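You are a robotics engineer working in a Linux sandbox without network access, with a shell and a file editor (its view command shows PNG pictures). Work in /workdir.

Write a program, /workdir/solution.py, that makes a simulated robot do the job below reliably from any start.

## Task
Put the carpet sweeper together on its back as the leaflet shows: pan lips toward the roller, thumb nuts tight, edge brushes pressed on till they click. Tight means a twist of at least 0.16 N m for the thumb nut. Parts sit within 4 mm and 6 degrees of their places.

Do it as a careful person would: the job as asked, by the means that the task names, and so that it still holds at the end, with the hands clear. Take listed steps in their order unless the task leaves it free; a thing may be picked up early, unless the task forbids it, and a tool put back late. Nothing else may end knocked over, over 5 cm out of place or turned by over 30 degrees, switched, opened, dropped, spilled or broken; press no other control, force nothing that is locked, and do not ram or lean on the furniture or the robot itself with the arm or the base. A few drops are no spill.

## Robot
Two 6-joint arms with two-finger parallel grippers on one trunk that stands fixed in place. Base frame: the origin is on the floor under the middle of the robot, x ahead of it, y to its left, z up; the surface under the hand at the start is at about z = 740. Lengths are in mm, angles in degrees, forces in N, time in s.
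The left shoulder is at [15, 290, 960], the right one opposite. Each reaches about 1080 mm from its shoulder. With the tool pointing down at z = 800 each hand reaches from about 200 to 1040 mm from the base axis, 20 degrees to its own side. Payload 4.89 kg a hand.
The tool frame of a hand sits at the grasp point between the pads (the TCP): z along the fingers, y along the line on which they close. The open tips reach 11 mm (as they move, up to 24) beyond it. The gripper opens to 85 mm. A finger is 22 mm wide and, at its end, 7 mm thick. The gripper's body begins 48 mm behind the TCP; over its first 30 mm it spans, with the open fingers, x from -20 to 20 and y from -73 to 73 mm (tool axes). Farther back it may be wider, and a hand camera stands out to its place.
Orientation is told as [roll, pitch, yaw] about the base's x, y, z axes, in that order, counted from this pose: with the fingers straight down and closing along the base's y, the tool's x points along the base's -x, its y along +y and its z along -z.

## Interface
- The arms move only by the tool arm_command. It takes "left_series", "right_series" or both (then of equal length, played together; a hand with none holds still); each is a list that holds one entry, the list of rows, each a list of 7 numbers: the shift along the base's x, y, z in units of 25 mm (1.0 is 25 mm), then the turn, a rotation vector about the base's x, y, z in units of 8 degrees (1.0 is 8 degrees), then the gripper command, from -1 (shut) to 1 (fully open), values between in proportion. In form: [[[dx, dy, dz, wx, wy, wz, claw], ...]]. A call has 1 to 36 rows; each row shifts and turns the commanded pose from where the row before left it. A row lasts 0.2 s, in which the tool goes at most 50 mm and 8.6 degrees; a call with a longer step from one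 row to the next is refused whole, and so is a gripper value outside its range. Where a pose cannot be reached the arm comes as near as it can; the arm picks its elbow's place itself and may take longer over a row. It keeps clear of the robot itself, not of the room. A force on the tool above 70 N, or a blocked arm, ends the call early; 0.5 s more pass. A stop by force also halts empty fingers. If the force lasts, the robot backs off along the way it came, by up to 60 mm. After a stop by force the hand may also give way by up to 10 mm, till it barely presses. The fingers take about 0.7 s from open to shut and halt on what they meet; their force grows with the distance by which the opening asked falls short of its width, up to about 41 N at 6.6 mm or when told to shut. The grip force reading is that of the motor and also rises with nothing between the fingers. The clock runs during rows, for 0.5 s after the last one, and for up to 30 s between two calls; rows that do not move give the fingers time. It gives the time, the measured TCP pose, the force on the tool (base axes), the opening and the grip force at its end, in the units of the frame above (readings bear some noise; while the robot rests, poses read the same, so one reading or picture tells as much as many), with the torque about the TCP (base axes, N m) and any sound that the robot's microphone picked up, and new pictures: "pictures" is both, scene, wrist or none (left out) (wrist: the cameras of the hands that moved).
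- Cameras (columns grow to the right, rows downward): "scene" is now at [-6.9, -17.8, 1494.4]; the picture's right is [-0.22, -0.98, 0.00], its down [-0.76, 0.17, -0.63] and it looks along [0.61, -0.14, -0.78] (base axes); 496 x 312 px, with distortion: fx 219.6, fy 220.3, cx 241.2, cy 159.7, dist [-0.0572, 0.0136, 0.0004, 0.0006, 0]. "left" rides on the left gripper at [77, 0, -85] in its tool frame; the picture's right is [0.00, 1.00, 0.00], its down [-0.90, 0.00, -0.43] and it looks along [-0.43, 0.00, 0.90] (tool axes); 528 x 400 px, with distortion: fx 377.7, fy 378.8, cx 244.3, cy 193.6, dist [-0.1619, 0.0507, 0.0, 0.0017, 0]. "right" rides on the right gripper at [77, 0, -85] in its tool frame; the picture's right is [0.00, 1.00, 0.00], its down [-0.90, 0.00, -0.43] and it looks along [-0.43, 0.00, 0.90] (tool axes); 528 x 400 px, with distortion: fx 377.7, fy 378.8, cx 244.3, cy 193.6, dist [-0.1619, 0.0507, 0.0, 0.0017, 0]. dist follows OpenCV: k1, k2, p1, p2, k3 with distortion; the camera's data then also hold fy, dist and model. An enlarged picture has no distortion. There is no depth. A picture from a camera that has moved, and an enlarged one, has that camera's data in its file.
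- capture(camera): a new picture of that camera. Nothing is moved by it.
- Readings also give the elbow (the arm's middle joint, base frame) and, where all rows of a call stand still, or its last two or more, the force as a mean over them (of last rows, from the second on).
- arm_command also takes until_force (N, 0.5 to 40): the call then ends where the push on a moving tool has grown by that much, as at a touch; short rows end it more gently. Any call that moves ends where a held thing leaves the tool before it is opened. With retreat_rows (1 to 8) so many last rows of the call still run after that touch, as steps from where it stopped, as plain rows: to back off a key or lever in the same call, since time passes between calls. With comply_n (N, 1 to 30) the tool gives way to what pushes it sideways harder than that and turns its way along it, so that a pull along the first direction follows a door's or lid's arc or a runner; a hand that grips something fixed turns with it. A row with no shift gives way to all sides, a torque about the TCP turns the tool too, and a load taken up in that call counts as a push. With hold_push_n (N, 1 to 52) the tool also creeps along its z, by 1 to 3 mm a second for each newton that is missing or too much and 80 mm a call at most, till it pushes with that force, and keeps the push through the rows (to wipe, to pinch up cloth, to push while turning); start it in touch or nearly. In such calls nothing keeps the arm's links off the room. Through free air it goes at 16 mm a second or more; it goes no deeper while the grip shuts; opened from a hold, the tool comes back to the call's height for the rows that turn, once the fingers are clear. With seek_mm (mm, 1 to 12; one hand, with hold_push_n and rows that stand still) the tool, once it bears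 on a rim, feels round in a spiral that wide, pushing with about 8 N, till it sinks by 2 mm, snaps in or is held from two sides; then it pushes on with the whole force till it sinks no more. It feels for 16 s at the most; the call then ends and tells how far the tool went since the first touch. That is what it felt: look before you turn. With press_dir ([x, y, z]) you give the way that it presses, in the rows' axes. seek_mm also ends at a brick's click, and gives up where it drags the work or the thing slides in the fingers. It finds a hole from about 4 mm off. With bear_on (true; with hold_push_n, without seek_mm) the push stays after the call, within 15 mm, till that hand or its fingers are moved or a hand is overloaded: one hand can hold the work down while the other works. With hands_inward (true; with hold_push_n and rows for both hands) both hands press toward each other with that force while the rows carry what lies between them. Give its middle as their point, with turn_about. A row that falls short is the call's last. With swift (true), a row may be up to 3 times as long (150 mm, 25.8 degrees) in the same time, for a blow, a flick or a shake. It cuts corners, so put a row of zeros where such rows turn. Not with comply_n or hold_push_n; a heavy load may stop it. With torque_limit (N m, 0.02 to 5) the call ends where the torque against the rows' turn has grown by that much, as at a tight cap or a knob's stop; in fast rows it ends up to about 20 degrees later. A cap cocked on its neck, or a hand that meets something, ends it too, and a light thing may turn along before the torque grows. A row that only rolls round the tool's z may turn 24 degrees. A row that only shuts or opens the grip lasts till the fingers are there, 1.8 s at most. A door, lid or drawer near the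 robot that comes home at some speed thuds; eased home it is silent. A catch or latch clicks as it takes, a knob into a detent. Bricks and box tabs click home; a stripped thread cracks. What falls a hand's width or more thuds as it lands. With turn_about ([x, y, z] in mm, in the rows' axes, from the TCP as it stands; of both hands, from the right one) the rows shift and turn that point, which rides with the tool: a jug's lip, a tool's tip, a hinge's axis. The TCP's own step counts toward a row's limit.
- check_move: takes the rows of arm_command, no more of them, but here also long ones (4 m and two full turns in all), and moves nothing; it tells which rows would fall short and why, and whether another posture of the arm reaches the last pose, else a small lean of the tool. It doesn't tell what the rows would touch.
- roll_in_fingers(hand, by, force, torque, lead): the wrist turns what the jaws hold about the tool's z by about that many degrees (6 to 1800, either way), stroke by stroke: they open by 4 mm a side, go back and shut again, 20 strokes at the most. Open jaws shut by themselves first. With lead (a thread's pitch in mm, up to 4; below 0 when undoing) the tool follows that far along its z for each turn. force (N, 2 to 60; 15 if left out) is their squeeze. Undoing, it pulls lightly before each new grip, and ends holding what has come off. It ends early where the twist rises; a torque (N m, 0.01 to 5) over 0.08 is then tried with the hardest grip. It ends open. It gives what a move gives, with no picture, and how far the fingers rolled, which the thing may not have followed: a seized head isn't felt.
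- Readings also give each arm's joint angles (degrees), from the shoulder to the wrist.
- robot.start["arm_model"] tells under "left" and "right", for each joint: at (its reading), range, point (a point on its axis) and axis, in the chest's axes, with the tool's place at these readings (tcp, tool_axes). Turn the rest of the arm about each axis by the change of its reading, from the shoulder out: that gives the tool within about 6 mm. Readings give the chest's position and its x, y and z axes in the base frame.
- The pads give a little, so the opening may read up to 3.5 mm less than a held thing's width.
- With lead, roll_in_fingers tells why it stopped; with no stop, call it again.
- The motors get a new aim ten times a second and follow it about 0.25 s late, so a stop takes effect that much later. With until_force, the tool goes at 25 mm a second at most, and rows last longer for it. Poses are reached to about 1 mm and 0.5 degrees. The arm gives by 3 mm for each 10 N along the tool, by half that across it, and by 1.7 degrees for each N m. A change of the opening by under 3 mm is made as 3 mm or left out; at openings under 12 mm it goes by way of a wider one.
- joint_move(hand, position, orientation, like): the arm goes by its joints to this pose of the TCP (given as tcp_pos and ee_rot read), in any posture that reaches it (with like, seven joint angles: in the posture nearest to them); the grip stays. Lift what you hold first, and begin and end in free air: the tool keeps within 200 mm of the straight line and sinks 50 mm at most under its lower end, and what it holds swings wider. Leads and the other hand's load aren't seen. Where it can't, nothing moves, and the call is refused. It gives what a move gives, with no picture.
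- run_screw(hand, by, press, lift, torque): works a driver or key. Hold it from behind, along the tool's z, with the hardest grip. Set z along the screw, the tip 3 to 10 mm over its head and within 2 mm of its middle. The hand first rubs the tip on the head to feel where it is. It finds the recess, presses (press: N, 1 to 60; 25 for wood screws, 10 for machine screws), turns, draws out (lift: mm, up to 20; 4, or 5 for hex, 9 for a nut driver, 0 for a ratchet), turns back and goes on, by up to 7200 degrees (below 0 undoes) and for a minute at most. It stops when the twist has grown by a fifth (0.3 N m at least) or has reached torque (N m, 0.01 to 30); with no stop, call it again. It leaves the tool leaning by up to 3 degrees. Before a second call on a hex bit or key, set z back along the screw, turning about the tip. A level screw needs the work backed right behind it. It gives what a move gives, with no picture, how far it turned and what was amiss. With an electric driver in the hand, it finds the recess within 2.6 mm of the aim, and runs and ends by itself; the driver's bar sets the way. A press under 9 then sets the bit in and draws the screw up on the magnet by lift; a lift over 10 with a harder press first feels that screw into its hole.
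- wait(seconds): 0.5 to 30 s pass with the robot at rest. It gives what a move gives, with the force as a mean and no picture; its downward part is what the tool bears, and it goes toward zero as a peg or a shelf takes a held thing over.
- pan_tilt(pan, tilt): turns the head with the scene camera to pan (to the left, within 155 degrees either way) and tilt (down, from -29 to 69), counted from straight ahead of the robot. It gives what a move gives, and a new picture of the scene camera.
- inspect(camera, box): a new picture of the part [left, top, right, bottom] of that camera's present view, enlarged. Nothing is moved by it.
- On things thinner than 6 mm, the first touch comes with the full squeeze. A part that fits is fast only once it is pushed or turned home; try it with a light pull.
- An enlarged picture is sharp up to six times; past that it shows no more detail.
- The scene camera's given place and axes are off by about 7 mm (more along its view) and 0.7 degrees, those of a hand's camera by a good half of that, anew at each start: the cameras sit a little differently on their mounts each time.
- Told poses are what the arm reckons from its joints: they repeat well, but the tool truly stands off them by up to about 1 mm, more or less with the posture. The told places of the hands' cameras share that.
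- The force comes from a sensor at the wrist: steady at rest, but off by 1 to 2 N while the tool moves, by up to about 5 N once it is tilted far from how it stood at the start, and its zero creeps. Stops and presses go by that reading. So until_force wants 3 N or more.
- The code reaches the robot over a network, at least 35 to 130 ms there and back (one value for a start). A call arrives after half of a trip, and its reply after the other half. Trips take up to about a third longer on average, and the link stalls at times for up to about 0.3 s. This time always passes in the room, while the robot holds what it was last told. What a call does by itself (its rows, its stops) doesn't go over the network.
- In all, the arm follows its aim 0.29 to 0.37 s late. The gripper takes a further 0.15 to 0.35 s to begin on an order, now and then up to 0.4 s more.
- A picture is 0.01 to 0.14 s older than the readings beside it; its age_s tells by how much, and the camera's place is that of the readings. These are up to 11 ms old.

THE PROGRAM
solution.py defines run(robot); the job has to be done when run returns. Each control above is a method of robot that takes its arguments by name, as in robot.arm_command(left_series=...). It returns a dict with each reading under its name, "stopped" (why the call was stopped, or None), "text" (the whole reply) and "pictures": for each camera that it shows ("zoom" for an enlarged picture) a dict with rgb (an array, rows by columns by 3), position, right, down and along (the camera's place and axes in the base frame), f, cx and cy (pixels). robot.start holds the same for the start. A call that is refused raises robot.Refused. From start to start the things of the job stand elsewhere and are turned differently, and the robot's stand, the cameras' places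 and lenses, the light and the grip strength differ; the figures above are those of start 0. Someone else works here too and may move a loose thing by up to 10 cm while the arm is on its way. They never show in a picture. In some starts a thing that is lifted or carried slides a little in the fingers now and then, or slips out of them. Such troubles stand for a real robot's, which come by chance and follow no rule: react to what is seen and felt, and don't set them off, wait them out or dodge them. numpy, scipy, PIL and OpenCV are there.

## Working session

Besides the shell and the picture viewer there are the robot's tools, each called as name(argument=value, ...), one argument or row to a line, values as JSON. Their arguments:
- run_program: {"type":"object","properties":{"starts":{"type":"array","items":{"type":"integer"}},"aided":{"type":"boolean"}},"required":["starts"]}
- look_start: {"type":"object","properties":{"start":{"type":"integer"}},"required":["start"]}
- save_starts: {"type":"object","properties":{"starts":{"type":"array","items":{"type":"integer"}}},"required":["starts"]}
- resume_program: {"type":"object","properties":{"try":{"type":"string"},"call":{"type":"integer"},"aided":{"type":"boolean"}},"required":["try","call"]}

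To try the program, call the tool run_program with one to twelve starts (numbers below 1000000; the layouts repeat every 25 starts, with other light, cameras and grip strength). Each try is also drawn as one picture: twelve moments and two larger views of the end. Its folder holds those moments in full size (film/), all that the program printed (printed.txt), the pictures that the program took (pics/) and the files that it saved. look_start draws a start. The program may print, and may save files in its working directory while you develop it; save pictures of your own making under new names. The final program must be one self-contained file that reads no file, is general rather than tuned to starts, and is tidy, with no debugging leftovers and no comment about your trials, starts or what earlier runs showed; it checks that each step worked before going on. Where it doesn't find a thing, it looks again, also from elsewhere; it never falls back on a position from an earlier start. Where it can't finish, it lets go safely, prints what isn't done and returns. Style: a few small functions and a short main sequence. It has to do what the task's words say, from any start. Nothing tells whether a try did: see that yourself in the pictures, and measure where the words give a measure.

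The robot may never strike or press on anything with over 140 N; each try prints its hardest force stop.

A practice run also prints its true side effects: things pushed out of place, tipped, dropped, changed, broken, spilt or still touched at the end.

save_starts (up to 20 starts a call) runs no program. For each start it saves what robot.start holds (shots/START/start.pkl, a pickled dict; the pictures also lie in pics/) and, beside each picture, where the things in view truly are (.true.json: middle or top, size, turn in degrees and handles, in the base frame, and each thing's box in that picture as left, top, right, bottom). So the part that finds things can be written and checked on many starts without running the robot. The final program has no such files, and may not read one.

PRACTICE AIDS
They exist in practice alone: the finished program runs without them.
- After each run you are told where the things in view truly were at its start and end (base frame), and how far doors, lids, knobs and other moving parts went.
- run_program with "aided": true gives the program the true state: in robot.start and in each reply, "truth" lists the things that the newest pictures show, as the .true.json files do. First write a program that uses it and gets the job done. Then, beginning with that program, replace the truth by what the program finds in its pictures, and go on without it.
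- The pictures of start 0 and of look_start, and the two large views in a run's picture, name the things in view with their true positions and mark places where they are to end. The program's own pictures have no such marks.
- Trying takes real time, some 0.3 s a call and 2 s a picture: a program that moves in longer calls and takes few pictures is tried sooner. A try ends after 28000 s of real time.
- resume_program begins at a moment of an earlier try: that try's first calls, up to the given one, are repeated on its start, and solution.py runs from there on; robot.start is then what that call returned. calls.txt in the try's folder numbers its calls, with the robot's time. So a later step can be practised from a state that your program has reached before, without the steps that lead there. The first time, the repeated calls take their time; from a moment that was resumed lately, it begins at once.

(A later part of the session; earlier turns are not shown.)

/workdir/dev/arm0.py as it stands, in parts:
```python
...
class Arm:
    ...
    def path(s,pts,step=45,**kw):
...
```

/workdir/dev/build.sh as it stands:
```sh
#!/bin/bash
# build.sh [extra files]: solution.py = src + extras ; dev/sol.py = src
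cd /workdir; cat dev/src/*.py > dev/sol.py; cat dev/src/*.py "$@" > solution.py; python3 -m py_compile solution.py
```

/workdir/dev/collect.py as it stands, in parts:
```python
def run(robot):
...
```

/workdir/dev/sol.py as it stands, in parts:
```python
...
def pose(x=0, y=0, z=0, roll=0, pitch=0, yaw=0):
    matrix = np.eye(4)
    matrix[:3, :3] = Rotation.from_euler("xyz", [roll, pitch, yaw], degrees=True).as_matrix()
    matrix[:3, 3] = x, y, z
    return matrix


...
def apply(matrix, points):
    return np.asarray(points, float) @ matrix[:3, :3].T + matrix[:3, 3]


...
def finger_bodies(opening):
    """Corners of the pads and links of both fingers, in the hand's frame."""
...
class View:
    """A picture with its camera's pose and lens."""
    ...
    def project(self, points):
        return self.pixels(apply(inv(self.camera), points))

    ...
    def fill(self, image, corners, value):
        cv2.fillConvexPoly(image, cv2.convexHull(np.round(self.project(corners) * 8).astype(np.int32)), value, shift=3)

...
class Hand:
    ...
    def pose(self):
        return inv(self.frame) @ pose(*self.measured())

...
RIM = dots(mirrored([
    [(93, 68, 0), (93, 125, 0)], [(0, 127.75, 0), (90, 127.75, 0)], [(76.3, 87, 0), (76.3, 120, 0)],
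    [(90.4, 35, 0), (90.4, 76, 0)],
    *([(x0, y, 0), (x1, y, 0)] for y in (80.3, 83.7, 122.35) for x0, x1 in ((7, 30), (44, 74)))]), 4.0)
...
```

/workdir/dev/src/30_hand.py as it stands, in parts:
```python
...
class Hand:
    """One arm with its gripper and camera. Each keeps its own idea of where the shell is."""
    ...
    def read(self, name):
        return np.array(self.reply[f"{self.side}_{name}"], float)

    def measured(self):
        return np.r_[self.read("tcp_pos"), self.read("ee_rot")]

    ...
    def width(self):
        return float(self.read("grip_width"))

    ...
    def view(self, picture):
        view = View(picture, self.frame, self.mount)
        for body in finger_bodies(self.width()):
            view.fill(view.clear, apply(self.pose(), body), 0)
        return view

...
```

```bash
cd /workdir && cat dev/src/20_view.py dev/src/30_hand.py
```

```text
# ---------------------------------------------------------------- pictures

def finger_bodies(opening):
    """Corners of the pads and links of both fingers, in the hand's frame."""
    gap, tip = opening / 2, -tip_reach(opening)
    pad = block((-11.5, 11.5), (gap - 0.3, gap + 8), (tip - 0.3, tip + 38))
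    back = block((-9, 9), (gap, gap + 13.5), (tip + 5, tip + 38))
    link = np.vstack([block((-15, 15), (gap, gap + 16), (tip + 37,)), block((-20, 20), (2, 25), (50,))])
    knuckle = block((-9, 9), (gap + 5, gap + 34), (tip + 42, 50))
    return [body * [1, side, 1] for body in (pad, back, link, knuckle) for side in (1, -1)]


class View:
    """A picture with its camera's pose and lens."""

    def __init__(self, picture, frame, mount=np.eye(4)):
        self.rgb = np.asarray(picture["rgb"])
        self.told = np.eye(4)
        self.told[:3] = np.c_[picture["right"], picture["down"], picture["along"], picture["position"]]
        self.camera = inv(frame) @ self.told @ mount
        self.focal = np.array([picture["f"], picture.get("fy", picture["f"])])
        self.centre = np.array([picture["cx"], picture["cy"]])
        self.lens = np.array(picture.get("dist", np.zeros(5)), float)
        self.size = np.array(self.rgb.shape[1::-1])
        self.clear = np.ones(self.rgb.shape[:2], np.uint8)
        self.smooth = cv2.GaussianBlur(self.rgb.astype(np.float32), (0, 0), 0.8)

    def pixels(self, seen):
        """Where points given in the camera's frame lie in the picture."""
        x, y = (np.clip(seen[..., i] / np.maximum(seen[..., 2], 1), -9, 9) for i in (0, 1))
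        k1, k2, p1, p2, _ = self.lens
        r2 = x * x + y * y
        scale = 1 + k1 * r2 + k2 * r2 * r2
        bent = [x * scale + 2 * p1 * x * y + p2 * (r2 + 2 * x * x), y * scale + p1 * (r2 + 2 * y * y) + 2 * p2 * x * y]
        return np.stack(bent, -1) * self.focal + self.centre

    def project(self, points):
        return self.pixels(apply(inv(self.camera), points))

    def on_level(self, pixels, height):
        """The points at that height which show at these pixels."""
        flat = (np.reshape(pixels, (-1, 1, 2)) - self.centre) / self.focal
        rays = np.c_[cv2.undistortPoints(flat, np.eye(3), self.lens)[:, 0], np.ones(len(flat))] @ self.camera[:3, :3].T
        return self.camera[:3, 3] + rays * (height - self.camera[2, 3]) / np.minimum(rays[:, 2:], -0.05)

    def fill(self, image, corners, value):
        cv2.fillConvexPoly(image, cv2.convexHull(np.round(self.project(corners) * 8).astype(np.int32)), value, shift=3)

    def shows(self, pixels, margin=3):
        """Which of these pixels are inside the picture and not behind a finger."""
        inside = np.all((pixels >= margin) & (pixels < self.size - margin - 1), -1)
        column, row = np.moveaxis(np.clip(np.round(pixels), 0, self.size - 1).astype(int), -1, 0)
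        return inside & (self.clear[row, column] > 0)


def sample(image, pixels):
    layers = np.atleast_3d(image)
    where = [pixels[..., 1], pixels[..., 0]]
    return np.stack([map_coordinates(layers[..., i], where, order=1, mode="nearest") for i in range(layers.shape[2])], -1)


def ramp(value, low, high):
    return np.clip((value - low) / (high - low), 0, 1)


def channels(view):
    return np.moveaxis(view.smooth + 3, -1, 0)


def red(view):
    r, g, b = channels(view)
    return ramp(g / r, 0.62, 0.48) * ramp((g - b) / r, 0.2, 0.12)


def find_edges(view, image, seen, ahead, reach):
    """For model points in the camera's frame: the strongest edge across each, its normal, and which were found."""
    at = view.pixels(seen)
    along = unit(view.pixels(ahead) - at)
    normal = along[:, ::-1] * [-1, 1]
    steps = np.linspace(-reach - 1, reach + 1, int(4 * reach) + 5)
    line = at[:, None] + normal[:, None] * steps[:, None]
    profile = sum(sample(image, line + along[:, None] * shift) for shift in (-1.5, 0, 1.5)) / 3
    slope = norm(np.gradient(profile, steps, axis=1), axis=2)
    best = np.argmax(slope * np.exp(-0.5 * (steps / reach) ** 2), 1).clip(1, len(steps) - 2)
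    before, peak, after = (slope[np.arange(len(at)), best + i] for i in (-1, 0, 1))
    offset = steps[best] + (steps[1] - steps[0]) * 0.5 * (before - after) / np.minimum(before + after - 2 * peak, -1e-6)
    found = (peak >= before) & (peak >= after) & (peak > 0.16)
    edge = at + normal * np.where(found, offset, 0)[:, None]
    return edge, normal, found & view.shows(edge), view.shows(at)


def fit_edges(views, to_cameras, outline, guess, spread, reaches):
    """Moves a model till its outline lies on the pictures' edges; gives its numbers and the share that fits.

    to_cameras(numbers) gives the model's pose in each camera, outline(view, that pose) its points and directions.
    """
    spread = np.asarray(spread, float)
    best = guess = np.asarray(guess, float)
    images = [np.sqrt(view.smooth) for view in views]
    for reach in reaches:
        matches, shown = [], 0
        for view, image, placed in zip(views, images, to_cameras(best)):
            points, directions = outline(view, placed)
            edge, normal, found, visible = find_edges(
                view, image, apply(placed, points), apply(placed, points + 0.2 * directions), reach)
            matches.append((points[found], edge[found], normal[found]))
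            shown += visible.sum()

        def gaps(trial):
            return np.concatenate([((view.pixels(apply(placed, points)) - edge) * normal).sum(1)
                                   for view, placed, (points, edge, normal) in zip(views, to_cameras(trial), matches)])

        def cost(trial, scale=reach / 4):
            gap = gaps(trial) / scale
            return np.r_[np.sign(gap) * np.sqrt(np.log1p(gap ** 2)), (trial - guess) / spread]

        best = least_squares(cost, best, x_scale=spread, max_nfev=8).x
    return best, np.sum(abs(gaps(best)) < reaches[-1] / 2) / max(shown, 20)


# ---------------------------------------------------------------- hands

class Hand:
    """One arm with its gripper and camera. Each keeps its own idea of where the shell is."""

    def __init__(self, robot, side, frame):
        self.robot, self.side, self.frame = robot, side, frame
        self.reply = robot.start
        self.mount = np.eye(4)
        self.opening = 85.0
        self.aim = self.measured()
        self.parked = False

    def read(self, name):
        return np.array(self.reply[f"{self.side}_{name}"], float)

    def measured(self):
        return np.r_[self.read("tcp_pos"), self.read("ee_rot")]

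    def pose(self):
        return inv(self.frame) @ pose(*self.measured())

    def width(self):
        return float(self.read("grip_width"))

    def slack(self, target):
        """How much farther the arm could stretch than this pose needs."""
        placed = self.frame @ target
        base = np.add(self.robot.start["arm_model"][self.side]["point"][0], self.robot.start["chest position"])
        wrist = apply(placed, [0, 0, 242]) - base
        outward = np.array([*unit(wrist[:2]), 0])
        lean = np.arctan2(-placed[:3, 2] @ outward, placed[2, 2])
        radial = np.sqrt(max(wrist[:2] @ wrist[:2] - 133 ** 2, 0))
        return 817 - np.hypot(radial - 100 * np.cos(lean), wrist[2] - 100 * np.sin(lean))

    def command(self, rows, **options):
        claw = float(np.clip(self.opening / 42.5 - 1, -1, 1))
        series = [[*map(float, row), claw] for row in rows]
        self.reply = self.robot.arm_command(**{f"{self.side}_series": [series]}, **options)
        return self.reply["stopped"]

    def move(self, *targets, step=45.0, **options):
        """Goes through the poses in straight lines; gives the reason if it was stopped on the way."""
        self.parked = False
        way = [self.aim]
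        for target in targets:
            goal = numbers(self.frame @ target)
            change = goal - way[-1]
            count = int(np.ceil(max(norm(change[:3]) / step, norm(change[3:]) / 8, 1)))
            way.extend(np.linspace(way[-1], goal, count + 1)[1:])
        way = np.array(way)
        turns = Rotation.from_euler("xyz", way[:, 3:], degrees=True)
        rows = np.c_[np.diff(way[:, :3], axis=0) / 25, (turns[1:] * turns[:-1].inv()).as_rotvec(degrees=True) / 8]
        for first in range(0, len(rows), 36):
            stopped = self.command(rows[first:first + 36], **options)
            if stopped:
                self.aim = self.measured()
                return stopped
        self.aim = way[-1]
        if not options:
            self.aim = self.aim + 0.3 * np.clip(self.measured() - self.aim, -2, 2)
        return None

    def travel(self, target):
        """Goes to a pose over the top of everything, and round the leaflet that stands behind the shell."""
        here = self.pose()
        height = max(TRAVEL_HEIGHT, min(here[2, 3], target[2, 3]))
        way = [here.copy(), target.copy()]
        for point in way:
            point[2, 3] = max(point[2, 3], height)
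        if norm(here[:2, 3] - target[:2, 3]) > 120:
            way[1:1] = [pose(70 - point[0, 3]) @ point for point in way if point[0, 3] > 100]
        return self.move(*way, target)

    def grip(self, opening):
        self.opening = opening
        self.command([np.zeros(6)])
        return self.width()

    def park(self):
        if not self.parked:
            self.travel(inv(self.frame) @ pose(340, 600 * SIDES[self.side], 1030))
            self.parked = True

    def view(self, picture):
        view = View(picture, self.frame, self.mount)
        for body in finger_bodies(self.width()):
            view.fill(view.clear, apply(self.pose(), body), 0)
        return view

    def look(self):
        self.reply = self.robot.capture(camera=self.side)
        return self.view(self.reply["pictures"][self.side])

    def zoom(self, points):
        """An enlarged picture that takes in these points."""
        lens = self.robot.start["pictures"][self.side]
        whole = View(lens, np.eye(4))
        camera = inv(pose(*np.r_[self.robot.start[f"{self.side}_tcp_pos"], self.robot.start[f"{self.side}_ee_rot"]]))
        pixels = whole.pixels(apply(inv(self.pose() @ camera @ whole.told @ self.mount), points))
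        low, high = pixels.min(0), pixels.max(0)
        half = whole.size / 2 * np.clip(np.max((high - low) / whole.size), 0.2, 0.98)
        middle = np.clip((low + high) / 2, half, whole.size - half)
        self.reply = self.robot.inspect(camera=self.side, box=[int(v) for v in (*(middle - half), *(middle + half))])
        return self.view(self.reply["pictures"]["zoom"])
```

```bash
cd /workdir && cat dev/src/40_shell.py dev/hook.py dev/collect.py dev/truthframe.py dev/m.py
```

```text
# ---------------------------------------------------------------- the shell

RIM = dots(mirrored([
    [(93, 68, 0), (93, 125, 0)], [(0, 127.75, 0), (90, 127.75, 0)], [(76.3, 87, 0), (76.3, 120, 0)],
    [(90.4, 35, 0), (90.4, 76, 0)],
    *([(x0, y, 0), (x1, y, 0)] for y in (80.3, 83.7, 122.35) for x0, x1 in ((7, 30), (44, 74)))]), 4.0)


def rough_shell(view):
    """Pose of the shell in the view's frame, by matching its red shape from above, and how well that fits."""
    cell, low, high = 4.0, np.array([250, -600]), np.array([1100, 600])
    grid = np.stack(np.meshgrid(*(np.arange(a, b, cell) for a, b in zip(low, high)), indexing="ij"), -1)
    pixels = view.project(np.dstack([grid, np.full(grid.shape[:2], RIM_OVER_FLOOR - 8)]))
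    redness = ((sample(red(view), pixels)[..., 0] - 0.4) * view.shows(pixels)).astype(np.float32)
    around = np.stack(np.meshgrid(*[np.arange(-50, 51) * cell] * 2, [0], indexing="ij"), -1)[:, :, 0]
    found = []
    for yaw in range(-45, 46, 2):
        x, y, _ = abs(np.moveaxis(apply(pose(yaw=-yaw), around), -1, 0))
        inside = (x < 93) & (y < 128) | (abs(x - 44) < 14) & (y < 161)
        border = (x < 125) & (y < 165) & ~inside
        score = cv2.filter2D(redness, -1, np.float32(inside / inside.sum() - border / border.sum()),
                             borderType=cv2.BORDER_CONSTANT)
        found.append((score.max(), yaw, grid.reshape(-1, 2)[score.argmax()]))
    score, yaw, middle = max(found, key=lambda match: match[0])
    return pose(*middle, RIM_OVER_FLOOR, yaw=yaw), score


def find_shell(robot):
    """The shell's rough pose in the base frame, from the head's camera."""
    picture = robot.start["pictures"]["scene"]
    for pan, tilt in ((0, 50), (25, 50), (-25, 50), (0, 35), (None, None)):
        frame, score = rough_shell(View(picture, np.eye(4)))
        if score > 0.5:
            return frame
        if pan is not None:
            picture = robot.pan_tilt(pan=pan, tilt=tilt)["pictures"]["scene"]
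    raise Failed("the shell was not found")


def fit_shell(views, frame, mount, loose, reaches):
    """Fits the shell's rim in the views, and with it how the camera sits on its hand."""
    def to_cameras(trial):
        shell = frame @ pose(*trial[:3], yaw=trial[3])
        return [inv(view.told @ mount @ pose(*trial[4:])) @ shell for view in views]

    spread = [15, 15, 3, 3] + [4 * loose] * 3 + [0.4 * loose] * 3
    best, share = fit_edges(views, to_cameras, lambda view, placed: RIM, np.zeros(10), spread, reaches)
    return frame @ pose(*best[:3], yaw=best[3]), mount @ pose(*best[4:]), share


def calibrate(hand):
    """Looks at the shell with the hand turned, lowered and leaning, to place both it and the camera."""
    side = SIDES[hand.side]
    hand.opening = 85
    views = []
    for stand in (pose(-75, 25 * side, 200), pose(-25, 45 * side, 160, yaw=90 * side), pose(-25, 45 * side, 160, yaw=-90 * side),
                  pose(-40, 45 * side, 85), pose(-110, 30 * side, 110, pitch=-28), pose(-45, 45 * side, 170, pitch=14)):
        hand.travel(stand)
        views.append(hand.zoom(block((-100, 100), (-135, 135), (0,))))
    return views


# ---- dev hooks
import pickle as _pickle, time as _time
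np.set_printoptions(precision=2, suppress=True, linewidth=200)
_T0=_time.time()
def DUMP(name, obj): _pickle.dump(obj, open(name+'.pkl','wb'))
_view0=Hand.view
def _view(self,picture):
    v=_view0(self,picture); v.raw=dict(picture=picture,frame=self.frame,mount=self.mount,measured=self.measured(),width=self.width(),truth=self.reply.get('truth'),side=self.side); return v
Hand.view=_view
def run(robot):
    frame=find_shell(robot); print('shell',numbers(frame))
    H={s:Hand(robot,s,frame) for s in SIDES}
    truth=robot.start['truth']; D={}
    T=[(t['name'],apply(inv(frame),t['centre']),t) for t in truth]
    H['right'].park()
    for s,h in H.items():
        D['cal_'+s]=[v.raw for v in calibrate(h)]
        print(s,'cal done',h.reply['t'],_time.time()-_T0)
        D['sur_'+s]=[]
        for x,y in ((0,280),(-200,200)):
            h.travel(pose(x,y*SIDES[s],230)); D['sur_'+s].append(h.look().raw)
        seen=set()
        for i,(n,p,t) in enumerate(T):
            if (p[1]>-20)!=(s=='left'): continue
            if n in('thumb nut','edge brush'):
                if n=='thumb nut' and not t['tilt'] and (n,t['centre'][2]) in seen: continue
                seen.add((n,t['centre'][2])); vs=[]
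                for yaw in (-40,40):
                    h.travel(pose(*p[:2],p[2]+85,yaw=yaw)); vs.append(h.zoom(p+block((-30,30),(-30,30),(0,))).raw)
            else:
                if n in seen and n!='dust pan': continue
                seen.add(n)
                yaw=wrap(t['yaw']-numbers(frame)[5]+(90 if n in('axle cover','sweeper wheel') else 0),180)
                Ln=max(t['size']); G=pose(*p,yaw=yaw)
                h.travel(G@pose(-max(0,Ln/2-45),0,90+Ln*.25)); vs=[h.zoom(apply(G,block((-Ln/2-20,Ln/2+20),(-50,50),(10,)))).raw]
            D[f'{n}_{i}']=dict(views=vs,truth=t)
        h.park()
    DUMP('data',D); print('real',_time.time()-_T0)
import json,numpy as np
def Rz2(a): a=np.radians(a); return np.array([[np.cos(a),-np.sin(a)],[np.sin(a),np.cos(a)]])
def things(s):
    out=[]
    for c in ('scene','left','right'):
        for t in json.load(open(f'/workdir/shots/{s}/pics/000_{c}.true.json'))['things']:
            if not any(o['name']==t['name'] and np.allclose(o['centre'],t['centre'],atol=2) for o in out): out.append(t)
    return out
def frame(T):
    Wh=np.array([t['centre'][:2] for t in T if t['name']=='sweeper wheel']); ro=[t for t in T if t['name']=='brush roller'][0]; wi=[t for t in T if t['name']=='wiper strip'][0]
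    A=np.array([[30,311],[-106.6,-294.1],[-186.5,-299.1]]); Bm=np.array([Wh.mean(0),ro['centre'][:2],wi['centre'][:2]])
    a,b=A-A.mean(0),Bm-Bm.mean(0); y=np.degrees(np.arctan2((a[:,0]*b[:,1]-a[:,1]*b[:,0]).sum(),(a*b).sum()))
    return Bm.mean(0)-Rz2(y)@A.mean(0),y
#!/usr/bin/env python3
"""montage: m.py dir cols scale name...  -> dev/v.png (pictures turned by 180 deg with -r)"""
import sys,cv2,numpy as np
a=sys.argv[1:]; rot=False
if a[0]=='-r': rot=True; a=a[1:]
d,c,sc=a[0],int(a[1]),float(a[2]); ims=[]
for n in a[3:]:
    im=cv2.imread(f'{d}/{n}' + ('' if n.endswith('.png') else '.png'))
    if rot: im=im[::-1,::-1]
    im=cv2.resize(im,(int(528*sc),int(400*sc)),interpolation=cv2.INTER_CUBIC if sc>=1 else cv2.INTER_AREA)
    cv2.putText(im,n.split('/')[-1],(3,14),0,0.5,(0,255,255),1); ims.append(im)
while len(ims)%c: ims.append(np.zeros_like(ims[0]))
cv2.imwrite('/workdir/dev/v.png',np.vstack([np.hstack(ims[i:i+c]) for i in range(0,len(ims),c)]))
```

```bash
cd /workdir && python3 - <<'E'
import re
p='dev/src/30_hand.py'; s=open(p).read()
s=s.replace('''        self.reply = self.robot.capture(camera=self.side)
        return self.view(self.reply["pictures"][self.side])''','''        return self.view(self.robot.capture(camera=self.side)["pictures"][self.side])''')
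s=s.replace('''        self.reply = self.robot.inspect(camera=self.side, box=[int(v) for v in (*(middle - half), *(middle + half))])
        return self.view(self.reply["pictures"]["zoom"])''','''        box = [int(value) for value in (*(middle - half), *(middle + half))]
        return self.view(self.robot.inspect(camera=self.side, box=box)["pictures"]["zoom"])''')
open(p,'w').write(s)
E
cat > dev/hook.py <<'E'
# ---- dev hooks
import pickle as _pickle, time as _time, traceback as _tb
np.set_printoptions(precision=2, suppress=True, linewidth=200)
_T0=_time.time()
def DUMP(name, obj): _pickle.dump(obj, open(name+'.pkl','wb'))
_LAST={}
class Spy:
    def __init__(s,r): s.r=r; s.start=r.start; s.Refused=r.Refused
    def __getattr__(s,n):
        f=getattr(s.r,n)
        def g(**k):
            o=f(**k); _LAST['reply']=o
            if 't' in o: _LAST['t']=o['t']
            return o
        return g
_view0=Hand.view
def _view(self,picture):
    v=_view0(self,picture); v.raw=dict(picture=picture,frame=self.frame,mount=self.mount,measured=self.measured(),width=self.width(),truth=_LAST['reply'].get('truth'),side=self.side); return v
Hand.view=_view
E
python3 - <<'E'
p='/workdir/dev/collect.py'; s=open(p).read()
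s=s.replace("def run(robot):\n","def run(robot):\n    try: run2(Spy(robot))\n    except Exception: print(_tb.format_exc()[-600:])\ndef run2(robot):\n")
open(p,'w').write(s)
E
dev/build.sh dev/hook.py dev/collect.py; cat shots/3/pics/000_scene.true.json | head -c 1500; python3 -c "
import pickle
s=pickle.load(open('/workdir/shots/3/start.pkl','rb')); print(s.keys()); print(s['pictures']['left'].keys())"
```

```text
{"time_s": 0.0, "things": [{"name": "dust pan", "centre": [728.0, -113.0, 769.0], "size": [158.0, 56.0, 40.0], "yaw": -78.0, "tilt": 0, "foot_top_z": [749.0, 789.0], "box": [296, 110, 344, 129]}, {"name": "dust pan", "centre": [638.0, -132.0, 769.0], "size": [158.0, 56.0, 40.0], "yaw": -78.0, "tilt": 0, "foot_top_z": [749.0, 789.0], "box": [299, 129, 350, 149]}, {"name": "brush roller", "centre": [548.0, -147.0, 780.0], "size": [224.0, 50.0, 50.0], "yaw": -78.0, "tilt": 11, "foot_top_z": [751.0, 809.0], "box": [292, 150, 362, 168]}, {"name": "sweeper wheel", "centre": [583.0, 531.0, 780.0], "size": [44.0, 52.0, 52.0], "yaw": -78.0, "tilt": 11, "foot_top_z": [749.0, 811.0], "box": [132, 110, 143, 124]}, {"name": "sweeper wheel", "centre": [604.0, 434.0, 780.0], "size": [44.0, 52.0, 52.0], "yaw": -78.0, "tilt": 11, "foot_top_z": [749.0, 811.0], "box": [159, 109, 169, 124]}, {"name": "sweeper wheel", "centre": [500.0, 513.0, 780.0], "size": [44.0, 52.0, 52.0], "yaw": -78.0, "tilt": 11, "foot_top_z": [749.0, 811.0], "box": [126, 127, 139, 142]}, {"name": "sweeper wheel", "centre": [521.0, 415.0, 780.0], "size": [44.0, 52.0, 52.0], "yaw": -78.0, "tilt": 11, "foot_top_z": [749.0, 811.0], "box": [155, 128, 166, 142]}, {"name": "axle cover", "centre": [422.0, 445.0, 760.0], "size": [45.0, 186.0, 3.0], "yaw": 12.0, "tilt": 0, "foot_top_z": [759.0, 762.0], "box": [112,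 154, 171, 166]}, {"name": "axle cover", "centre": [344.0, 427.0, 760.0], "size": [45.0, 186.0, 3.0], "yaw": 12.0, "tildict_keys(['stopped', 'text', 't', 'left_tcp_pos', 'left_ee_rot', 'left_wrist_force', 'left_wrist_torque', 'left_grip_width', 'left_gripper_force', 'left_joint angles', 'left_elbow', 'right_tcp_pos', 'right_ee_rot', 'right_wrist_force', 'right_wrist_torque', 'right_grip_width', 'right_gripper_force', 'right_joint angles', 'right_elbow', 'chest position', 'chest axes', 'head pan, tilt', 'pictures', 'arm_model'])
dict_keys(['position', 'right', 'down', 'along', 'f', 'cx', 'cy', 'fy', 'dist', 'model', 'age_s', 'rgb'])
```

run_program(
  starts=[0],
  aided=true,
)

```text
start 0: the program ran to its end; ended at 108 s after 63 calls; force stops 0; side effects: none; picture: runs/011_start0/film.png
truly, at the start (base frame, mm): dust pan middle [669.0, -490.0, 769.0], turned -17.0 degrees; dust pan middle [548.0, -445.0, 769.0], turned -104.0 degrees; brush roller middle [461.0, -419.0, 780.0], turned -104.0 degrees; sweeper wheel middle [790.0, 175.0, 780.0], turned -104.0 degrees; sweeper wheel middle [767.0, 78.0, 780.0], turned -104.0 degrees; sweeper wheel middle [708.0, 195.0, 780.0], turned -104.0 degrees; sweeper wheel middle [684.0, 98.0, 780.0], turned -104.0 degrees; axle cover middle [608.0, 168.0, 760.0], turned -14.0 degrees; axle cover middle [530.0, 187.0, 760.0], turned -14.0 degrees; wiper strip middle [382.0, -405.0, 767.0], turned -104.0 degrees; thumb nut middle [534.0, -33.0, 755.0], turned 13.0 degrees; thumb nut middle [469.0, 26.0, 755.0], turned 36.0 degrees; thumb nut middle [453.0, 92.0, 752.0], turned 149.0 degrees; thumb nut middle [744.0, 19.0, 755.0], turned -141.0 degrees; edge brush middle [477.0, -220.0, 763.0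], turned -59.0 degrees; edge brush middle [466.0, -46.0, 763.0], turned -80.0 degrees
truly, at the end (base frame, mm): dust pan middle [669.0, -490.0, 769.0], turned -17.0 degrees; dust pan middle [548.0, -445.0, 769.0], turned -104.0 degrees; brush roller middle [461.0, -419.0, 780.0], turned -104.0 degrees; sweeper wheel middle [790.0, 175.0, 780.0], turned -104.0 degrees; sweeper wheel middle [767.0, 78.0, 780.0], turned -104.0 degrees; sweeper wheel middle [708.0, 195.0, 780.0], turned -104.0 degrees; sweeper wheel middle [684.0, 98.0, 780.0], turned -104.0 degrees; axle cover middle [608.0, 168.0, 760.0], turned -14.0 degrees; axle cover middle [530.0, 187.0, 760.0], turned -14.0 degrees; wiper strip middle [382.0, -405.0, 767.0], turned -104.0 degrees; thumb nut middle [534.0, -33.0, 755.0], turned 13.0 degrees; thumb nut middle [469.0, 26.0, 755.0], turned 36.0 degrees; thumb nut middle [453.0, 92.0, 752.0], turned 149.0 degrees; thumb nut middle [744.0, 19.0, 755.0], turned -141.0 degrees; edge brush middle [477.0, -220.0, 763.0], turned -59.0 degrees; edge brush middle [466.0, -46.0, 763.0], turned -80.0 degrees
shell [ 622. -148.  793.    0.    0.  -13.]
left cal done 22.6 20.956735849380493
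right cal done 82.3 74.20665144920349
real 97.09310746192932
```

run_program(
  starts=[2,3,8,11,12,15,17],
  aided=true,
)

```text
start 2: the program ran to its end; ended at 124 s after 71 calls; force stops 0; side effects: none; picture: runs/012_start2/film.png
truly, at the start (base frame, mm): dust pan middle [733.0, -493.0, 766.0], turned -26.0 degrees; dust pan middle [568.0, -416.0, 769.0], turned 75.0 degrees; brush roller middle [470.0, -428.0, 780.0], turned -98.0 degrees; sweeper wheel middle [735.0, 198.0, 780.0], turned -98.0 degrees; sweeper wheel middle [722.0, 99.0, 780.0], turned -98.0 degrees; sweeper wheel middle [651.0, 209.0, 780.0], turned -98.0 degrees; sweeper wheel middle [638.0, 110.0, 780.0], turned -98.0 degrees; axle cover middle [555.0, 171.0, 760.0], turned -8.0 degrees; axle cover middle [475.0, 182.0, 760.0], turned -8.0 degrees; wiper strip middle [389.0, -422.0, 767.0], turned -98.0 degrees; thumb nut middle [394.0, -11.0, 751.0], turned 51.0 degrees; thumb nut middle [462.0, -12.0, 755.0], turned -177.0 degrees; thumb nut middle [430.0, 233.0, 751.0], turned -131.0 degrees; thumb nut middle [379.0, -109.0, 746.0], turned 86.0 degrees; edge brush middle [354.0, -240.0, 752.0], turned 64.0 degrees; edge brush middle [465.0, -117.0, 763.0], turned 111.0 degrees
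truly, at the end (base frame, mm): dust pan middle [733.0, -493.0, 766.0], turned -26.0 degrees; dust pan middle [568.0, -416.0, 769.0], turned 75.0 degrees; brush roller middle [470.0, -428.0, 780.0], turned -98.0 degrees; sweeper wheel middle [735.0, 198.0, 780.0], turned -98.0 degrees; sweeper wheel middle [722.0, 99.0, 780.0], turned -98.0 degrees; sweeper wheel middle [651.0, 209.0, 780.0], turned -98.0 degrees; sweeper wheel middle [638.0, 110.0, 780.0], turned -98.0 degrees; axle cover middle [555.0, 171.0, 760.0], turned -8.0 degrees; axle cover middle [475.0, 182.0, 760.0], turned -8.0 degrees; wiper strip middle [389.0, -422.0, 767.0], turned -98.0 degrees; thumb nut middle [394.0, -11.0, 751.0], turned 51.0 degrees; thumb nut middle [462.0, -12.0, 755.0], turned -177.0 degrees; thumb nut middle [430.0, 233.0, 751.0], turned -131.0 degrees; thumb nut middle [379.0, -109.0, 746.0], turned 86.0 degrees; edge brush middle [354.0, -240.0, 752.0], turned 64.0 degrees; edge brush middle [465.0, -117.0, 763.0], turned 111.0 degrees
shell [ 614. -148.  793.    0.    0.   -7.]
left cal done 23.0 21.66494345664978
right cal done 96.5 97.46772933006287
real 124.73603701591492

start 3: the program ran to its end; ended at 110 s after 63 calls; force stops 0; side effects: none; picture: runs/012_start3/film.png
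truly, at the start (base frame, mm): dust pan middle [728.0, -113.0, 769.0], turned -78.0 degrees; dust pan middle [638.0, -132.0, 769.0], turned -78.0 degrees; brush roller middle [548.0, -147.0, 780.0], turned -78.0 degrees; sweeper wheel middle [583.0, 531.0, 780.0], turned -78.0 degrees; sweeper wheel middle [604.0, 434.0, 780.0], turned -78.0 degrees; sweeper wheel middle [500.0, 513.0, 780.0], turned -78.0 degrees; sweeper wheel middle [521.0, 415.0, 780.0], turned -78.0 degrees; axle cover middle [422.0, 445.0, 760.0], turned 12.0 degrees; axle cover middle [344.0, 427.0, 760.0], turned 12.0 degrees; wiper strip middle [471.0, -169.0, 767.0], turned -78.0 degrees; thumb nut middle [435.0, 277.0, 755.0], turned -134.0 degrees; thumb nut middle [564.0, 369.0, 755.0], turned -128.0 degrees; thumb nut middle [516.0, 357.0, 755.0], turned 114.0 degrees; thumb nut middle [312.0, 295.0, 751.0], turned -81.0 degrees; edge brush middle [423.0, -48.0, 763.0], turned -16.0 degrees; edge brush middle [453.0, 158.0, 763.0], turned 101.0 degrees
truly, at the end (base frame, mm): dust pan middle [728.0, -113.0, 769.0], turned -78.0 degrees; dust pan middle [638.0, -132.0, 769.0], turned -78.0 degrees; brush roller middle [548.0, -147.0, 780.0], turned -78.0 degrees; sweeper wheel middle [583.0, 531.0, 780.0], turned -78.0 degrees; sweeper wheel middle [604.0, 434.0, 780.0], turned -78.0 degrees; sweeper wheel middle [500.0, 513.0, 780.0], turned -78.0 degrees; sweeper wheel middle [521.0, 415.0, 780.0], turned -78.0 degrees; axle cover middle [422.0, 445.0, 760.0], turned 12.0 degrees; axle cover middle [344.0, 427.0, 760.0], turned 12.0 degrees; wiper strip middle [471.0, -169.0, 767.0], turned -78.0 degrees; thumb nut middle [435.0, 277.0, 755.0], turned -134.0 degrees; thumb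 nut middle [564.0, 369.0, 755.0], turned -128.0 degrees; thumb nut middle [516.0, 357.0, 755.0], turned 114.0 degrees; thumb nut middle [312.0, 295.0, 751.0], turned -81.0 degrees; edge brush middle [423.0, -48.0, 763.0], turned -16.0 degrees; edge brush middle [453.0, 158.0, 763.0], turned 101.0 degrees
shell [578. 176. 793.   0.   0.  13.]
left cal done 24.6 21.58403730392456
right cal done 84.6 80.07100629806519
real 107.09684181213379

start 8: the program ran to its end; ended at 99 s after 59 calls; force stops 0; side effects: none; picture: runs/012_start8/film.png
truly, at the start (base frame, mm): dust pan middle [860.0, -475.0, 767.0], turned 147.0 degrees; dust pan middle [699.0, -428.0, 769.0], turned -99.0 degrees; brush roller middle [610.0, -409.0, 780.0], turned -99.0 degrees; sweeper wheel middle [891.0, 210.0, 780.0], turned -99.0 degrees; sweeper wheel middle [875.0, 111.0, 780.0], turned -99.0 degrees; sweeper wheel middle [807.0, 223.0, 780.0], turned -99.0 degrees; sweeper wheel middle [791.0, 124.0, 780.0], turned -99.0 degrees; axle cover middle [710.0, 188.0, 760.0], turned -9.0 degrees; axle cover middle [631.0, 200.0, 760.0], turned -9.0 degrees; wiper strip middle [530.0, -402.0, 767.0], turned -99.0 degrees; thumb nut middle [653.0, 55.0, 755.0], turned -99.0 degrees; thumb nut middle [839.0, 45.0, 755.0], turned -65.0 degrees; thumb nut middle [782.0, 74.0, 755.0], turned 128.0 degrees; thumb nut middle [595.0, 83.0, 755.0], turned 62.0 degrees; edge brush middle [516.0, -128.0, 752.0], turned 47.0 degrees; edge brush middle [520.0, -269.0, 763.0], turned -42.0 degrees
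truly, at the end (base frame, mm): dust pan middle [860.0, -475.0, 767.0], turned 147.0 degrees; dust pan middle [699.0, -428.0, 769.0], turned -99.0 degrees; brush roller middle [610.0, -409.0, 780.0], turned -99.0 degrees; sweeper wheel middle [891.0, 210.0, 780.0], turned -99.0 degrees; sweeper wheel middle [875.0, 111.0, 780.0], turned -99.0 degrees; sweeper wheel middle [807.0, 223.0, 780.0], turned -99.0 degrees; sweeper wheel middle [791.0, 124.0, 780.0], turned -99.0 degrees; axle cover middle [710.0, 188.0, 760.0], turned -9.0 degrees; axle cover middle [631.0, 200.0, 760.0], turned -9.0 degrees; wiper strip middle [530.0, -402.0, 767.0], turned -99.0 degrees; thumb nut middle [653.0, 55.0, 755.0], turned -99.0 degrees; thumb nut middle [839.0, 45.0, 755.0], turned -65.0 degrees; thumb nut middle [782.0, 74.0, 755.0], turned 128.0 degrees; thumb nut middle [595.0, 83.0, 755.0], turned 62.0 degrees; edge brush middle [516.0, -128.0, 752.0], turned 47.0 degrees; edge brush middle [520.0, -269.0, 763.0], turned -42.0 degrees
shell [ 746. -136.  793.    0.    0.   -9.]
left cal done 23.7 21.030290126800537
right cal done 67.1 61.31269550323486
real 94.1301736831665

start 11: the program ran to its end; ended at 112 s after 67 calls; force stops 0; side effects: none; picture: runs/012_start11/film.png
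truly, at the start (base frame, mm): dust pan middle [881.0, -409.0, 764.0], turned -140.0 degrees; dust pan middle [670.0, -336.0, 769.0], turned -93.0 degrees; brush roller middle [580.0, -327.0, 780.0], turned -93.0 degrees; sweeper wheel middle [793.0, 318.0, 780.0], turned -93.0 degrees; sweeper wheel middle [788.0, 219.0, 780.0], turned -93.0 degrees; sweeper wheel middle [708.0, 323.0, 780.0], turned -93.0 degrees; sweeper wheel middle [703.0, 223.0, 780.0], turned -93.0 degrees; axle cover middle [615.0, 277.0, 760.0], turned -3.0 degrees; axle cover middle [536.0, 281.0, 760.0], turned -3.0 degrees; wiper strip middle [500.0, -328.0, 767.0], turned -93.0 degrees; thumb nut middle [478.0, 168.0, 751.0], turned 180.0 degrees; thumb nut middle [477.0, 267.0, 746.0], turned 77.0 degrees; thumb nut middle [517.0, 142.0, 755.0], turned -93.0 degrees; thumb nut middle [493.0, 94.0, 755.0], turned 105.0 degrees; edge brush middle [575.0, 6.0, 763.0], turned 70.0 degrees; edge brush middle [478.0, -26.0, 763.0], turned 44.0 degrees
truly, at the end (base frame, mm): dust pan middle [881.0, -409.0, 764.0], turned -140.0 degrees; dust pan middle [670.0, -336.0, 769.0], turned -93.0 degrees; brush roller middle [580.0, -327.0, 780.0], turned -93.0 degrees; sweeper wheel middle [793.0, 318.0, 780.0], turned -93.0 degrees; sweeper wheel middle [788.0, 219.0, 780.0], turned -93.0 degrees; sweeper wheel middle [708.0, 323.0, 780.0], turned -93.0 degrees; sweeper wheel middle [703.0, 223.0, 780.0], turned -93.0 degrees; axle cover middle [615.0, 277.0, 760.0], turned -3.0 degrees; axle cover middle [536.0, 281.0, 760.0], turned -3.0 degrees; wiper strip middle [500.0, -328.0, 767.0], turned -93.0 degrees; thumb nut middle [478.0, 168.0, 751.0], turned 180.0 degrees; thumb nut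 middle [477.0, 267.0, 746.0], turned 77.0 degrees; thumb nut middle [517.0, 142.0, 755.0], turned -93.0 degrees; thumb nut middle [493.0, 94.0, 755.0], turned 105.0 degrees; edge brush middle [575.0, 6.0, 763.0], turned 70.0 degrees; edge brush middle [478.0, -26.0, 763.0], turned 44.0 degrees
shell [686. -40. 793.   0.   0.  -3.]
left cal done 22.8 22.195351600646973
right cal done 92.5 95.04169154167175
real 115.2211012840271

start 12: the program ran to its end; ended at 125 s after 67 calls; force stops 0; side effects: none; picture: runs/012_start12/film.png
truly, at the start (base frame, mm): dust pan middle [878.0, -181.0, 768.0], turned 130.0 degrees; dust pan middle [721.0, -153.0, 769.0], turned -80.0 degrees; brush roller middle [631.0, -164.0, 780.0], turned -80.0 degrees; sweeper wheel middle [695.0, 512.0, 780.0], turned -80.0 degrees; sweeper wheel middle [712.0, 414.0, 780.0], turned -80.0 degrees; sweeper wheel middle [611.0, 498.0, 780.0], turned -80.0 degrees; sweeper wheel middle [628.0, 399.0, 780.0], turned -80.0 degrees; axle cover middle [530.0, 433.0, 760.0], turned 10.0 degrees; axle cover middle [452.0, 419.0, 760.0], turned 10.0 degrees; wiper strip middle [553.0, -183.0, 767.0], turned -80.0 degrees; thumb nut middle [696.0, 338.0, 755.0], turned 7.0 degrees; thumb nut middle [536.0, 252.0, 755.0], turned -163.0 degrees; thumb nut middle [397.0, 421.0, 751.0], turned 174.0 degrees; thumb nut middle [439.0, 193.0, 752.0], turned -44.0 degrees; edge brush middle [538.0, 184.0, 763.0], turned -11.0 degrees; edge brush middle [489.0, -5.0, 763.0], turned 51.0 degrees
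truly, at the end (base frame, mm): dust pan middle [878.0, -181.0, 768.0], turned 130.0 degrees; dust pan middle [721.0, -153.0, 769.0], turned -80.0 degrees; brush roller middle [631.0, -164.0, 780.0], turned -80.0 degrees; sweeper wheel middle [695.0, 512.0, 780.0], turned -80.0 degrees; sweeper wheel middle [712.0, 414.0, 780.0], turned -80.0 degrees; sweeper wheel middle [611.0, 498.0, 780.0], turned -80.0 degrees; sweeper wheel middle [628.0, 399.0, 780.0], turned -80.0 degrees; axle cover middle [530.0, 433.0, 760.0], turned 10.0 degrees; axle cover middle [452.0, 419.0, 760.0], turned 10.0 degrees; wiper strip middle [553.0, -183.0, 767.0], turned -80.0 degrees; thumb nut middle [696.0, 338.0, 755.0], turned 7.0 degrees; thumb nut middle [536.0, 252.0, 755.0], turned -163.0 degrees; thumb nut middle [397.0, 421.0, 751.0], turned 174.0 degrees; thumb nut middle [439.0, 193.0, 752.0], turned -44.0 degrees; edge brush middle [538.0, 184.0, 763.0], turned -11.0 degrees; edge brush middle [489.0, -5.0, 763.0], turned 51.0 degrees
shell [674. 156. 793.   0.   0.  11.]
left cal done 25.3 23.81506586074829
right cal done 94.9 92.77316665649414
real 123.09573173522949

start 15: the program ran to its end; ended at 124 s after 71 calls; force stops 0; side effects: none; picture: runs/012_start15/film.png
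truly, at the start (base frame, mm): dust pan middle [768.0, -483.0, 766.0], turned 131.0 degrees; dust pan middle [586.0, -439.0, 769.0], turned -93.0 degrees; brush roller middle [496.0, -428.0, 780.0], turned -93.0 degrees; sweeper wheel middle [713.0, 215.0, 780.0], turned -93.0 degrees; sweeper wheel middle [707.0, 115.0, 780.0], turned -93.0 degrees; sweeper wheel middle [628.0, 220.0, 780.0], turned -93.0 degrees; sweeper wheel middle [622.0, 120.0, 780.0], turned -93.0 degrees; axle cover middle [535.0, 175.0, 760.0], turned -3.0 degrees; axle cover middle [455.0, 180.0, 760.0], turned -3.0 degrees; wiper strip middle [415.0, -429.0, 767.0], turned -93.0 degrees; thumb nut middle [705.0, 54.0, 755.0], turned 97.0 degrees; thumb nut middle [395.0, 52.0, 751.0], turned -77.0 degrees; thumb nut middle [390.0, -39.0, 751.0], turned 149.0 degrees; thumb nut middle [402.0, 195.0, 751.0], turned 132.0 degrees; edge brush middle [373.0, -138.0, 752.0], turned -98.0 degrees; edge brush middle [475.0, -126.0, 763.0], turned -39.0 degrees
truly, at the end (base frame, mm): dust pan middle [768.0, -483.0, 766.0], turned 131.0 degrees; dust pan middle [586.0, -439.0, 769.0], turned -93.0 degrees; brush roller middle [496.0, -428.0, 780.0], turned -93.0 degrees; sweeper wheel middle [713.0, 215.0, 780.0], turned -93.0 degrees; sweeper wheel middle [707.0, 115.0, 780.0], turned -93.0 degrees; sweeper wheel middle [628.0, 220.0, 780.0], turned -93.0 degrees; sweeper wheel middle [622.0, 120.0, 780.0], turned -93.0 degrees; axle cover middle [535.0, 175.0, 760.0], turned -3.0 degrees; axle cover middle [455.0, 180.0, 760.0], turned -3.0 degrees; wiper strip middle [415.0, -429.0, 767.0], turned -93.0 degrees; thumb nut middle [705.0, 54.0, 755.0], turned 97.0 degrees; thumb nut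 middle [395.0, 52.0, 751.0], turned -77.0 degrees; thumb nut middle [390.0, -39.0, 751.0], turned 149.0 degrees; thumb nut middle [402.0, 195.0, 751.0], turned 132.0 degrees; edge brush middle [373.0, -138.0, 752.0], turned -98.0 degrees; edge brush middle [475.0, -126.0, 763.0], turned -39.0 degrees
shell [ 610. -136.  793.    0.    0.   -3.]
left cal done 23.2 21.24039053916931
right cal done 105.5 105.28375196456909
real 123.30996751785278

start 17: the program ran to its end; ended at 119 s after 67 calls; force stops 0; side effects: none; picture: runs/012_start17/film.png
truly, at the start (base frame, mm): dust pan middle [785.0, -474.0, 769.0], turned 150.0 degrees; dust pan middle [650.0, -469.0, 769.0], turned -104.0 degrees; brush roller middle [573.0, -410.0, 780.0], turned -103.0 degrees; sweeper wheel middle [897.0, 187.0, 780.0], turned -103.0 degrees; sweeper wheel middle [874.0, 90.0, 780.0], turned -103.0 degrees; sweeper wheel middle [814.0, 206.0, 780.0], turned -103.0 degrees; sweeper wheel middle [791.0, 109.0, 780.0], turned -103.0 degrees; axle cover middle [714.0, 178.0, 760.0], turned -13.0 degrees; axle cover middle [636.0, 196.0, 760.0], turned -13.0 degrees; wiper strip middle [494.0, -397.0, 767.0], turned -103.0 degrees; thumb nut middle [620.0, 74.0, 755.0], turned -14.0 degrees; thumb nut middle [524.0, -35.0, 746.0], turned 111.0 degrees; thumb nut middle [598.0, 15.0, 755.0], turned 27.0 degrees; thumb nut middle [590.0, 235.0, 751.0], turned 15.0 degrees; edge brush middle [596.0, -191.0, 763.0], turned 67.0 degrees; edge brush middle [506.0, -174.0, 763.0], turned -157.0 degrees
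truly, at the end (base frame, mm): dust pan middle [785.0, -474.0, 769.0], turned 150.0 degrees; dust pan middle [650.0, -469.0, 769.0], turned -104.0 degrees; brush roller middle [573.0, -410.0, 780.0], turned -103.0 degrees; sweeper wheel middle [897.0, 187.0, 780.0], turned -103.0 degrees; sweeper wheel middle [874.0, 90.0, 780.0], turned -103.0 degrees; sweeper wheel middle [814.0, 206.0, 780.0], turned -103.0 degrees; sweeper wheel middle [791.0, 109.0, 780.0], turned -103.0 degrees; axle cover middle [714.0, 178.0, 760.0], turned -13.0 degrees; axle cover middle [636.0, 196.0, 760.0], turned -13.0 degrees; wiper strip middle [494.0, -397.0, 767.0], turned -103.0 degrees; thumb nut middle [620.0, 74.0, 755.0], turned -14.0 degrees; thumb nut middle [524.0, -35.0, 746.0], turned 111.0 degrees; thumb nut middle [598.0, 15.0, 755.0], turned 27.0 degrees; thumb nut middle [590.0, 235.0, 751.0], turned 15.0 degrees; edge brush middle [596.0, -191.0, 763.0], turned 67.0 degrees; edge brush middle [506.0, -174.0, 763.0], turned -157.0 degrees
shell [ 762. -152.  793.    0.    0.  -13.]
left cal done 23.5 22.189059019088745
right cal done 82.7 81.42924213409424
real 118.5614857673645
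```

```bash
cd /workdir; ls runs/011_start0 runs/012_start2; ls runs/011_start0/pics | head -80
```

```text
runs/011_start0:
calls.txt
data.pkl
film
film.png
pics
printed.txt
solution.py

runs/012_start2:
calls.txt
data.pkl
film
film.png
pics
printed.txt
solution.py
000_left.json
000_left.png
000_right.json
000_right.png
000_scene.json
000_scene.png
003_zoom.json
003_zoom.png
006_zoom.json
006_zoom.png
009_zoom.json
009_zoom.png
011_zoom.json
011_zoom.png
014_zoom.json
014_zoom.png
016_zoom.json
016_zoom.png
019_left.json
019_left.png
021_left.json
021_left.png
024_zoom.json
024_zoom.png
026_zoom.json
026_zoom.png
029_zoom.json
029_zoom.png
031_zoom.json
031_zoom.png
034_zoom.json
034_zoom.png
036_zoom.json
036_zoom.png
039_zoom.json
039_zoom.png
041_zoom.json
041_zoom.png
045_zoom.json
045_zoom.png
048_zoom.json
048_zoom.png
051_zoom.json
051_zoom.png
053_zoom.json
053_zoom.png
056_zoom.json
056_zoom.png
058_zoom.json
058_zoom.png
060_right.json
060_right.png
063_right.json
063_right.png
065_zoom.json
065_zoom.png
068_zoom.json
068_zoom.png
071_zoom.json
071_zoom.png
073_zoom.json
073_zoom.png
076_zoom.json
076_zoom.png
078_zoom.json
078_zoom.png
```

```bash
cd /workdir; cat > dev/data.py <<'E'
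import sys,pickle,numpy as np,cv2,time
sys.path.insert(0,'/workdir/dev')
from sol import *
import truthframe
np.set_printoptions(precision=2, suppress=True, linewidth=200)
STARTS=[0,2,3,8,11,12,15,17]
def load(s): return pickle.load(open(f'/workdir/runs/{"011" if s==0 else "012"}_start{s}/data.pkl','rb'))
def mk(raw,frame=None,mount=None):
    frame=raw['frame'] if frame is None else frame; mount=raw['mount'] if mount is None else mount
    v=View(raw['picture'],frame,mount); v.hand=inv(frame)@pose(*raw['measured']); v.width=raw['width']; v.raw=raw
    for body in finger_bodies(raw['width']): v.fill(v.clear,apply(v.hand,body),0)
    return v
def sheet(ims,cols,scale=1.0,name='/workdir/dev/v.png'):
    ims=[cv2.resize(np.ascontiguousarray(i),None,fx=scale,fy=scale,interpolation=cv2.INTER_AREA if scale<1 else cv2.INTER_CUBIC) for i in ims]
    h=max(i.shape[0] for i in ims); w=max(i.shape[1] for i in ims)
    ims=[np.pad(i,((0,h-i.shape[0]),(0,w-i.shape[1]),(0,0))) for i in ims]
    while len(ims)%cols: ims.append(np.zeros_like(ims[0]))
    cv2.imwrite(name,np.vstack([np.hstack(ims[i:i+cols]) for i in range(0,len(ims),cols)])[...,::-1])
def draw(im,px,col=(0,255,0)):
    for p in px:
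        if np.all(np.abs(p)<5000): cv2.circle(im,tuple(np.round(p*8).astype(int)),5,col,-1,cv2.LINE_AA,3)
    return im
def label(im,t): cv2.putText(im,str(t),(3,16),0,0.55,(0,0,0),3); cv2.putText(im,str(t),(3,16),0,0.55,(255,255,0),1); return im
E
dev/build.sh dev/hook.py dev/collect.py; cd dev; python3 -c "
from data import *
D=load(12); print(D.keys())
sheet([draw(mk(r).rgb.copy(),mk(r).project(RIM[0])) for r in D['cal_left']+D['cal_right']],4,.7)
print(D['cal_left'][0]['truth'])"
```

```text
dict_keys(['cal_left', 'sur_left', 'sweeper wheel_3', 'axle cover_7', 'thumb nut_10', 'thumb nut_12', 'thumb nut_13', 'edge brush_14', 'cal_right', 'sur_right', 'dust pan_0', 'dust pan_1', 'brush roller_2', 'wiper strip_9', 'edge brush_15'])
[{'name': 'dust pan', 'centre': [878.0, -181.0, 768.0], 'size': [158.0, 56.0, 40.0], 'yaw': 130.0, 'tilt': 8, 'foot_top_z': [740.0, 796.0]}, {'name': 'dust pan', 'centre': [721.0, -153.0, 769.0], 'size': [158.0, 56.0, 40.0], 'yaw': -80.0, 'tilt': 0, 'foot_top_z': [749.0, 789.0]}, {'name': 'brush roller', 'centre': [631.0, -164.0, 780.0], 'size': [224.0, 50.0, 50.0], 'yaw': -80.0, 'tilt': 11, 'foot_top_z': [751.0, 809.0]}, {'name': 'sweeper wheel', 'centre': [695.0, 512.0, 780.0], 'size': [44.0, 52.0, 52.0], 'yaw': -80.0, 'tilt': 11, 'foot_top_z': [749.0, 811.0]}, {'name': 'sweeper wheel', 'centre': [712.0, 414.0, 780.0], 'size': [44.0, 52.0, 52.0], 'yaw': -80.0, 'tilt': 11, 'foot_top_z': [749.0, 811.0]}, {'name': 'sweeper wheel', 'centre': [611.0, 498.0, 780.0], 'size': [44.0, 52.0, 52.0], 'yaw': -80.0, 'tilt': 11, 'foot_top_z': [749.0, 811.0]}, {'name': 'sweeper wheel', 'centre': [628.0, 399.0, 780.0], 'size': [44.0, 52.0, 52.0], 'yaw': -80.0, 'tilt': 11, 'foot_top_z': [749.0, 811.0]}, {'name': 'axle cover', 'centre': [530.0, 433.0, 760.0],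 'size': [45.0, 186.0, 3.0], 'yaw': 10.0, 'tilt': 0, 'foot_top_z': [759.0, 762.0]}, {'name': 'axle cover', 'centre': [452.0, 419.0, 760.0], 'size': [45.0, 186.0, 3.0], 'yaw': 10.0, 'tilt': 0, 'foot_top_z': [759.0, 762.0]}, {'name': 'wiper strip', 'centre': [553.0, -183.0, 767.0], 'size': [120.0, 3.0, 32.0], 'yaw': -80.0, 'tilt': 0, 'foot_top_z': [751.0, 783.0]}, {'name': 'thumb nut', 'centre': [696.0, 338.0, 755.0], 'size': [23.0, 23.0, 12.0], 'yaw': 7.0, 'tilt': 0, 'foot_top_z': [749.0, 761.0]}, {'name': 'thumb nut', 'centre': [536.0, 252.0, 755.0], 'size': [23.0, 23.0, 12.0], 'yaw': -163.0, 'tilt': 0, 'foot_top_z': [749.0, 761.0]}, {'name': 'thumb nut', 'centre': [397.0, 421.0, 751.0], 'size': [23.0, 23.0, 12.0], 'yaw': 174.0, 'tilt': 30, 'foot_top_z': [739.0, 763.0]}, {'name': 'thumb nut', 'centre': [439.0, 193.0, 752.0], 'size': [23.0, 23.0, 12.0], 'yaw': -44.0, 'tilt': 36, 'foot_top_z': [737.0, 766.0]}, {'name': 'edge brush', 'centre': [538.0, 184.0, 763.0], 'size': [29.0, 29.0, 28.0], 'yaw': -11.0, 'tilt': 0, 'foot_top_z': [749.0, 777.0]}, {'name': 'edge brush', 'centre': [489.0, -5.0, 763.0], 'size': [29.0, 29.0, 28.0], 'yaw': 51.0, 'tilt': 0, 'foot_top_z': [749.0, 777.0]}]
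```

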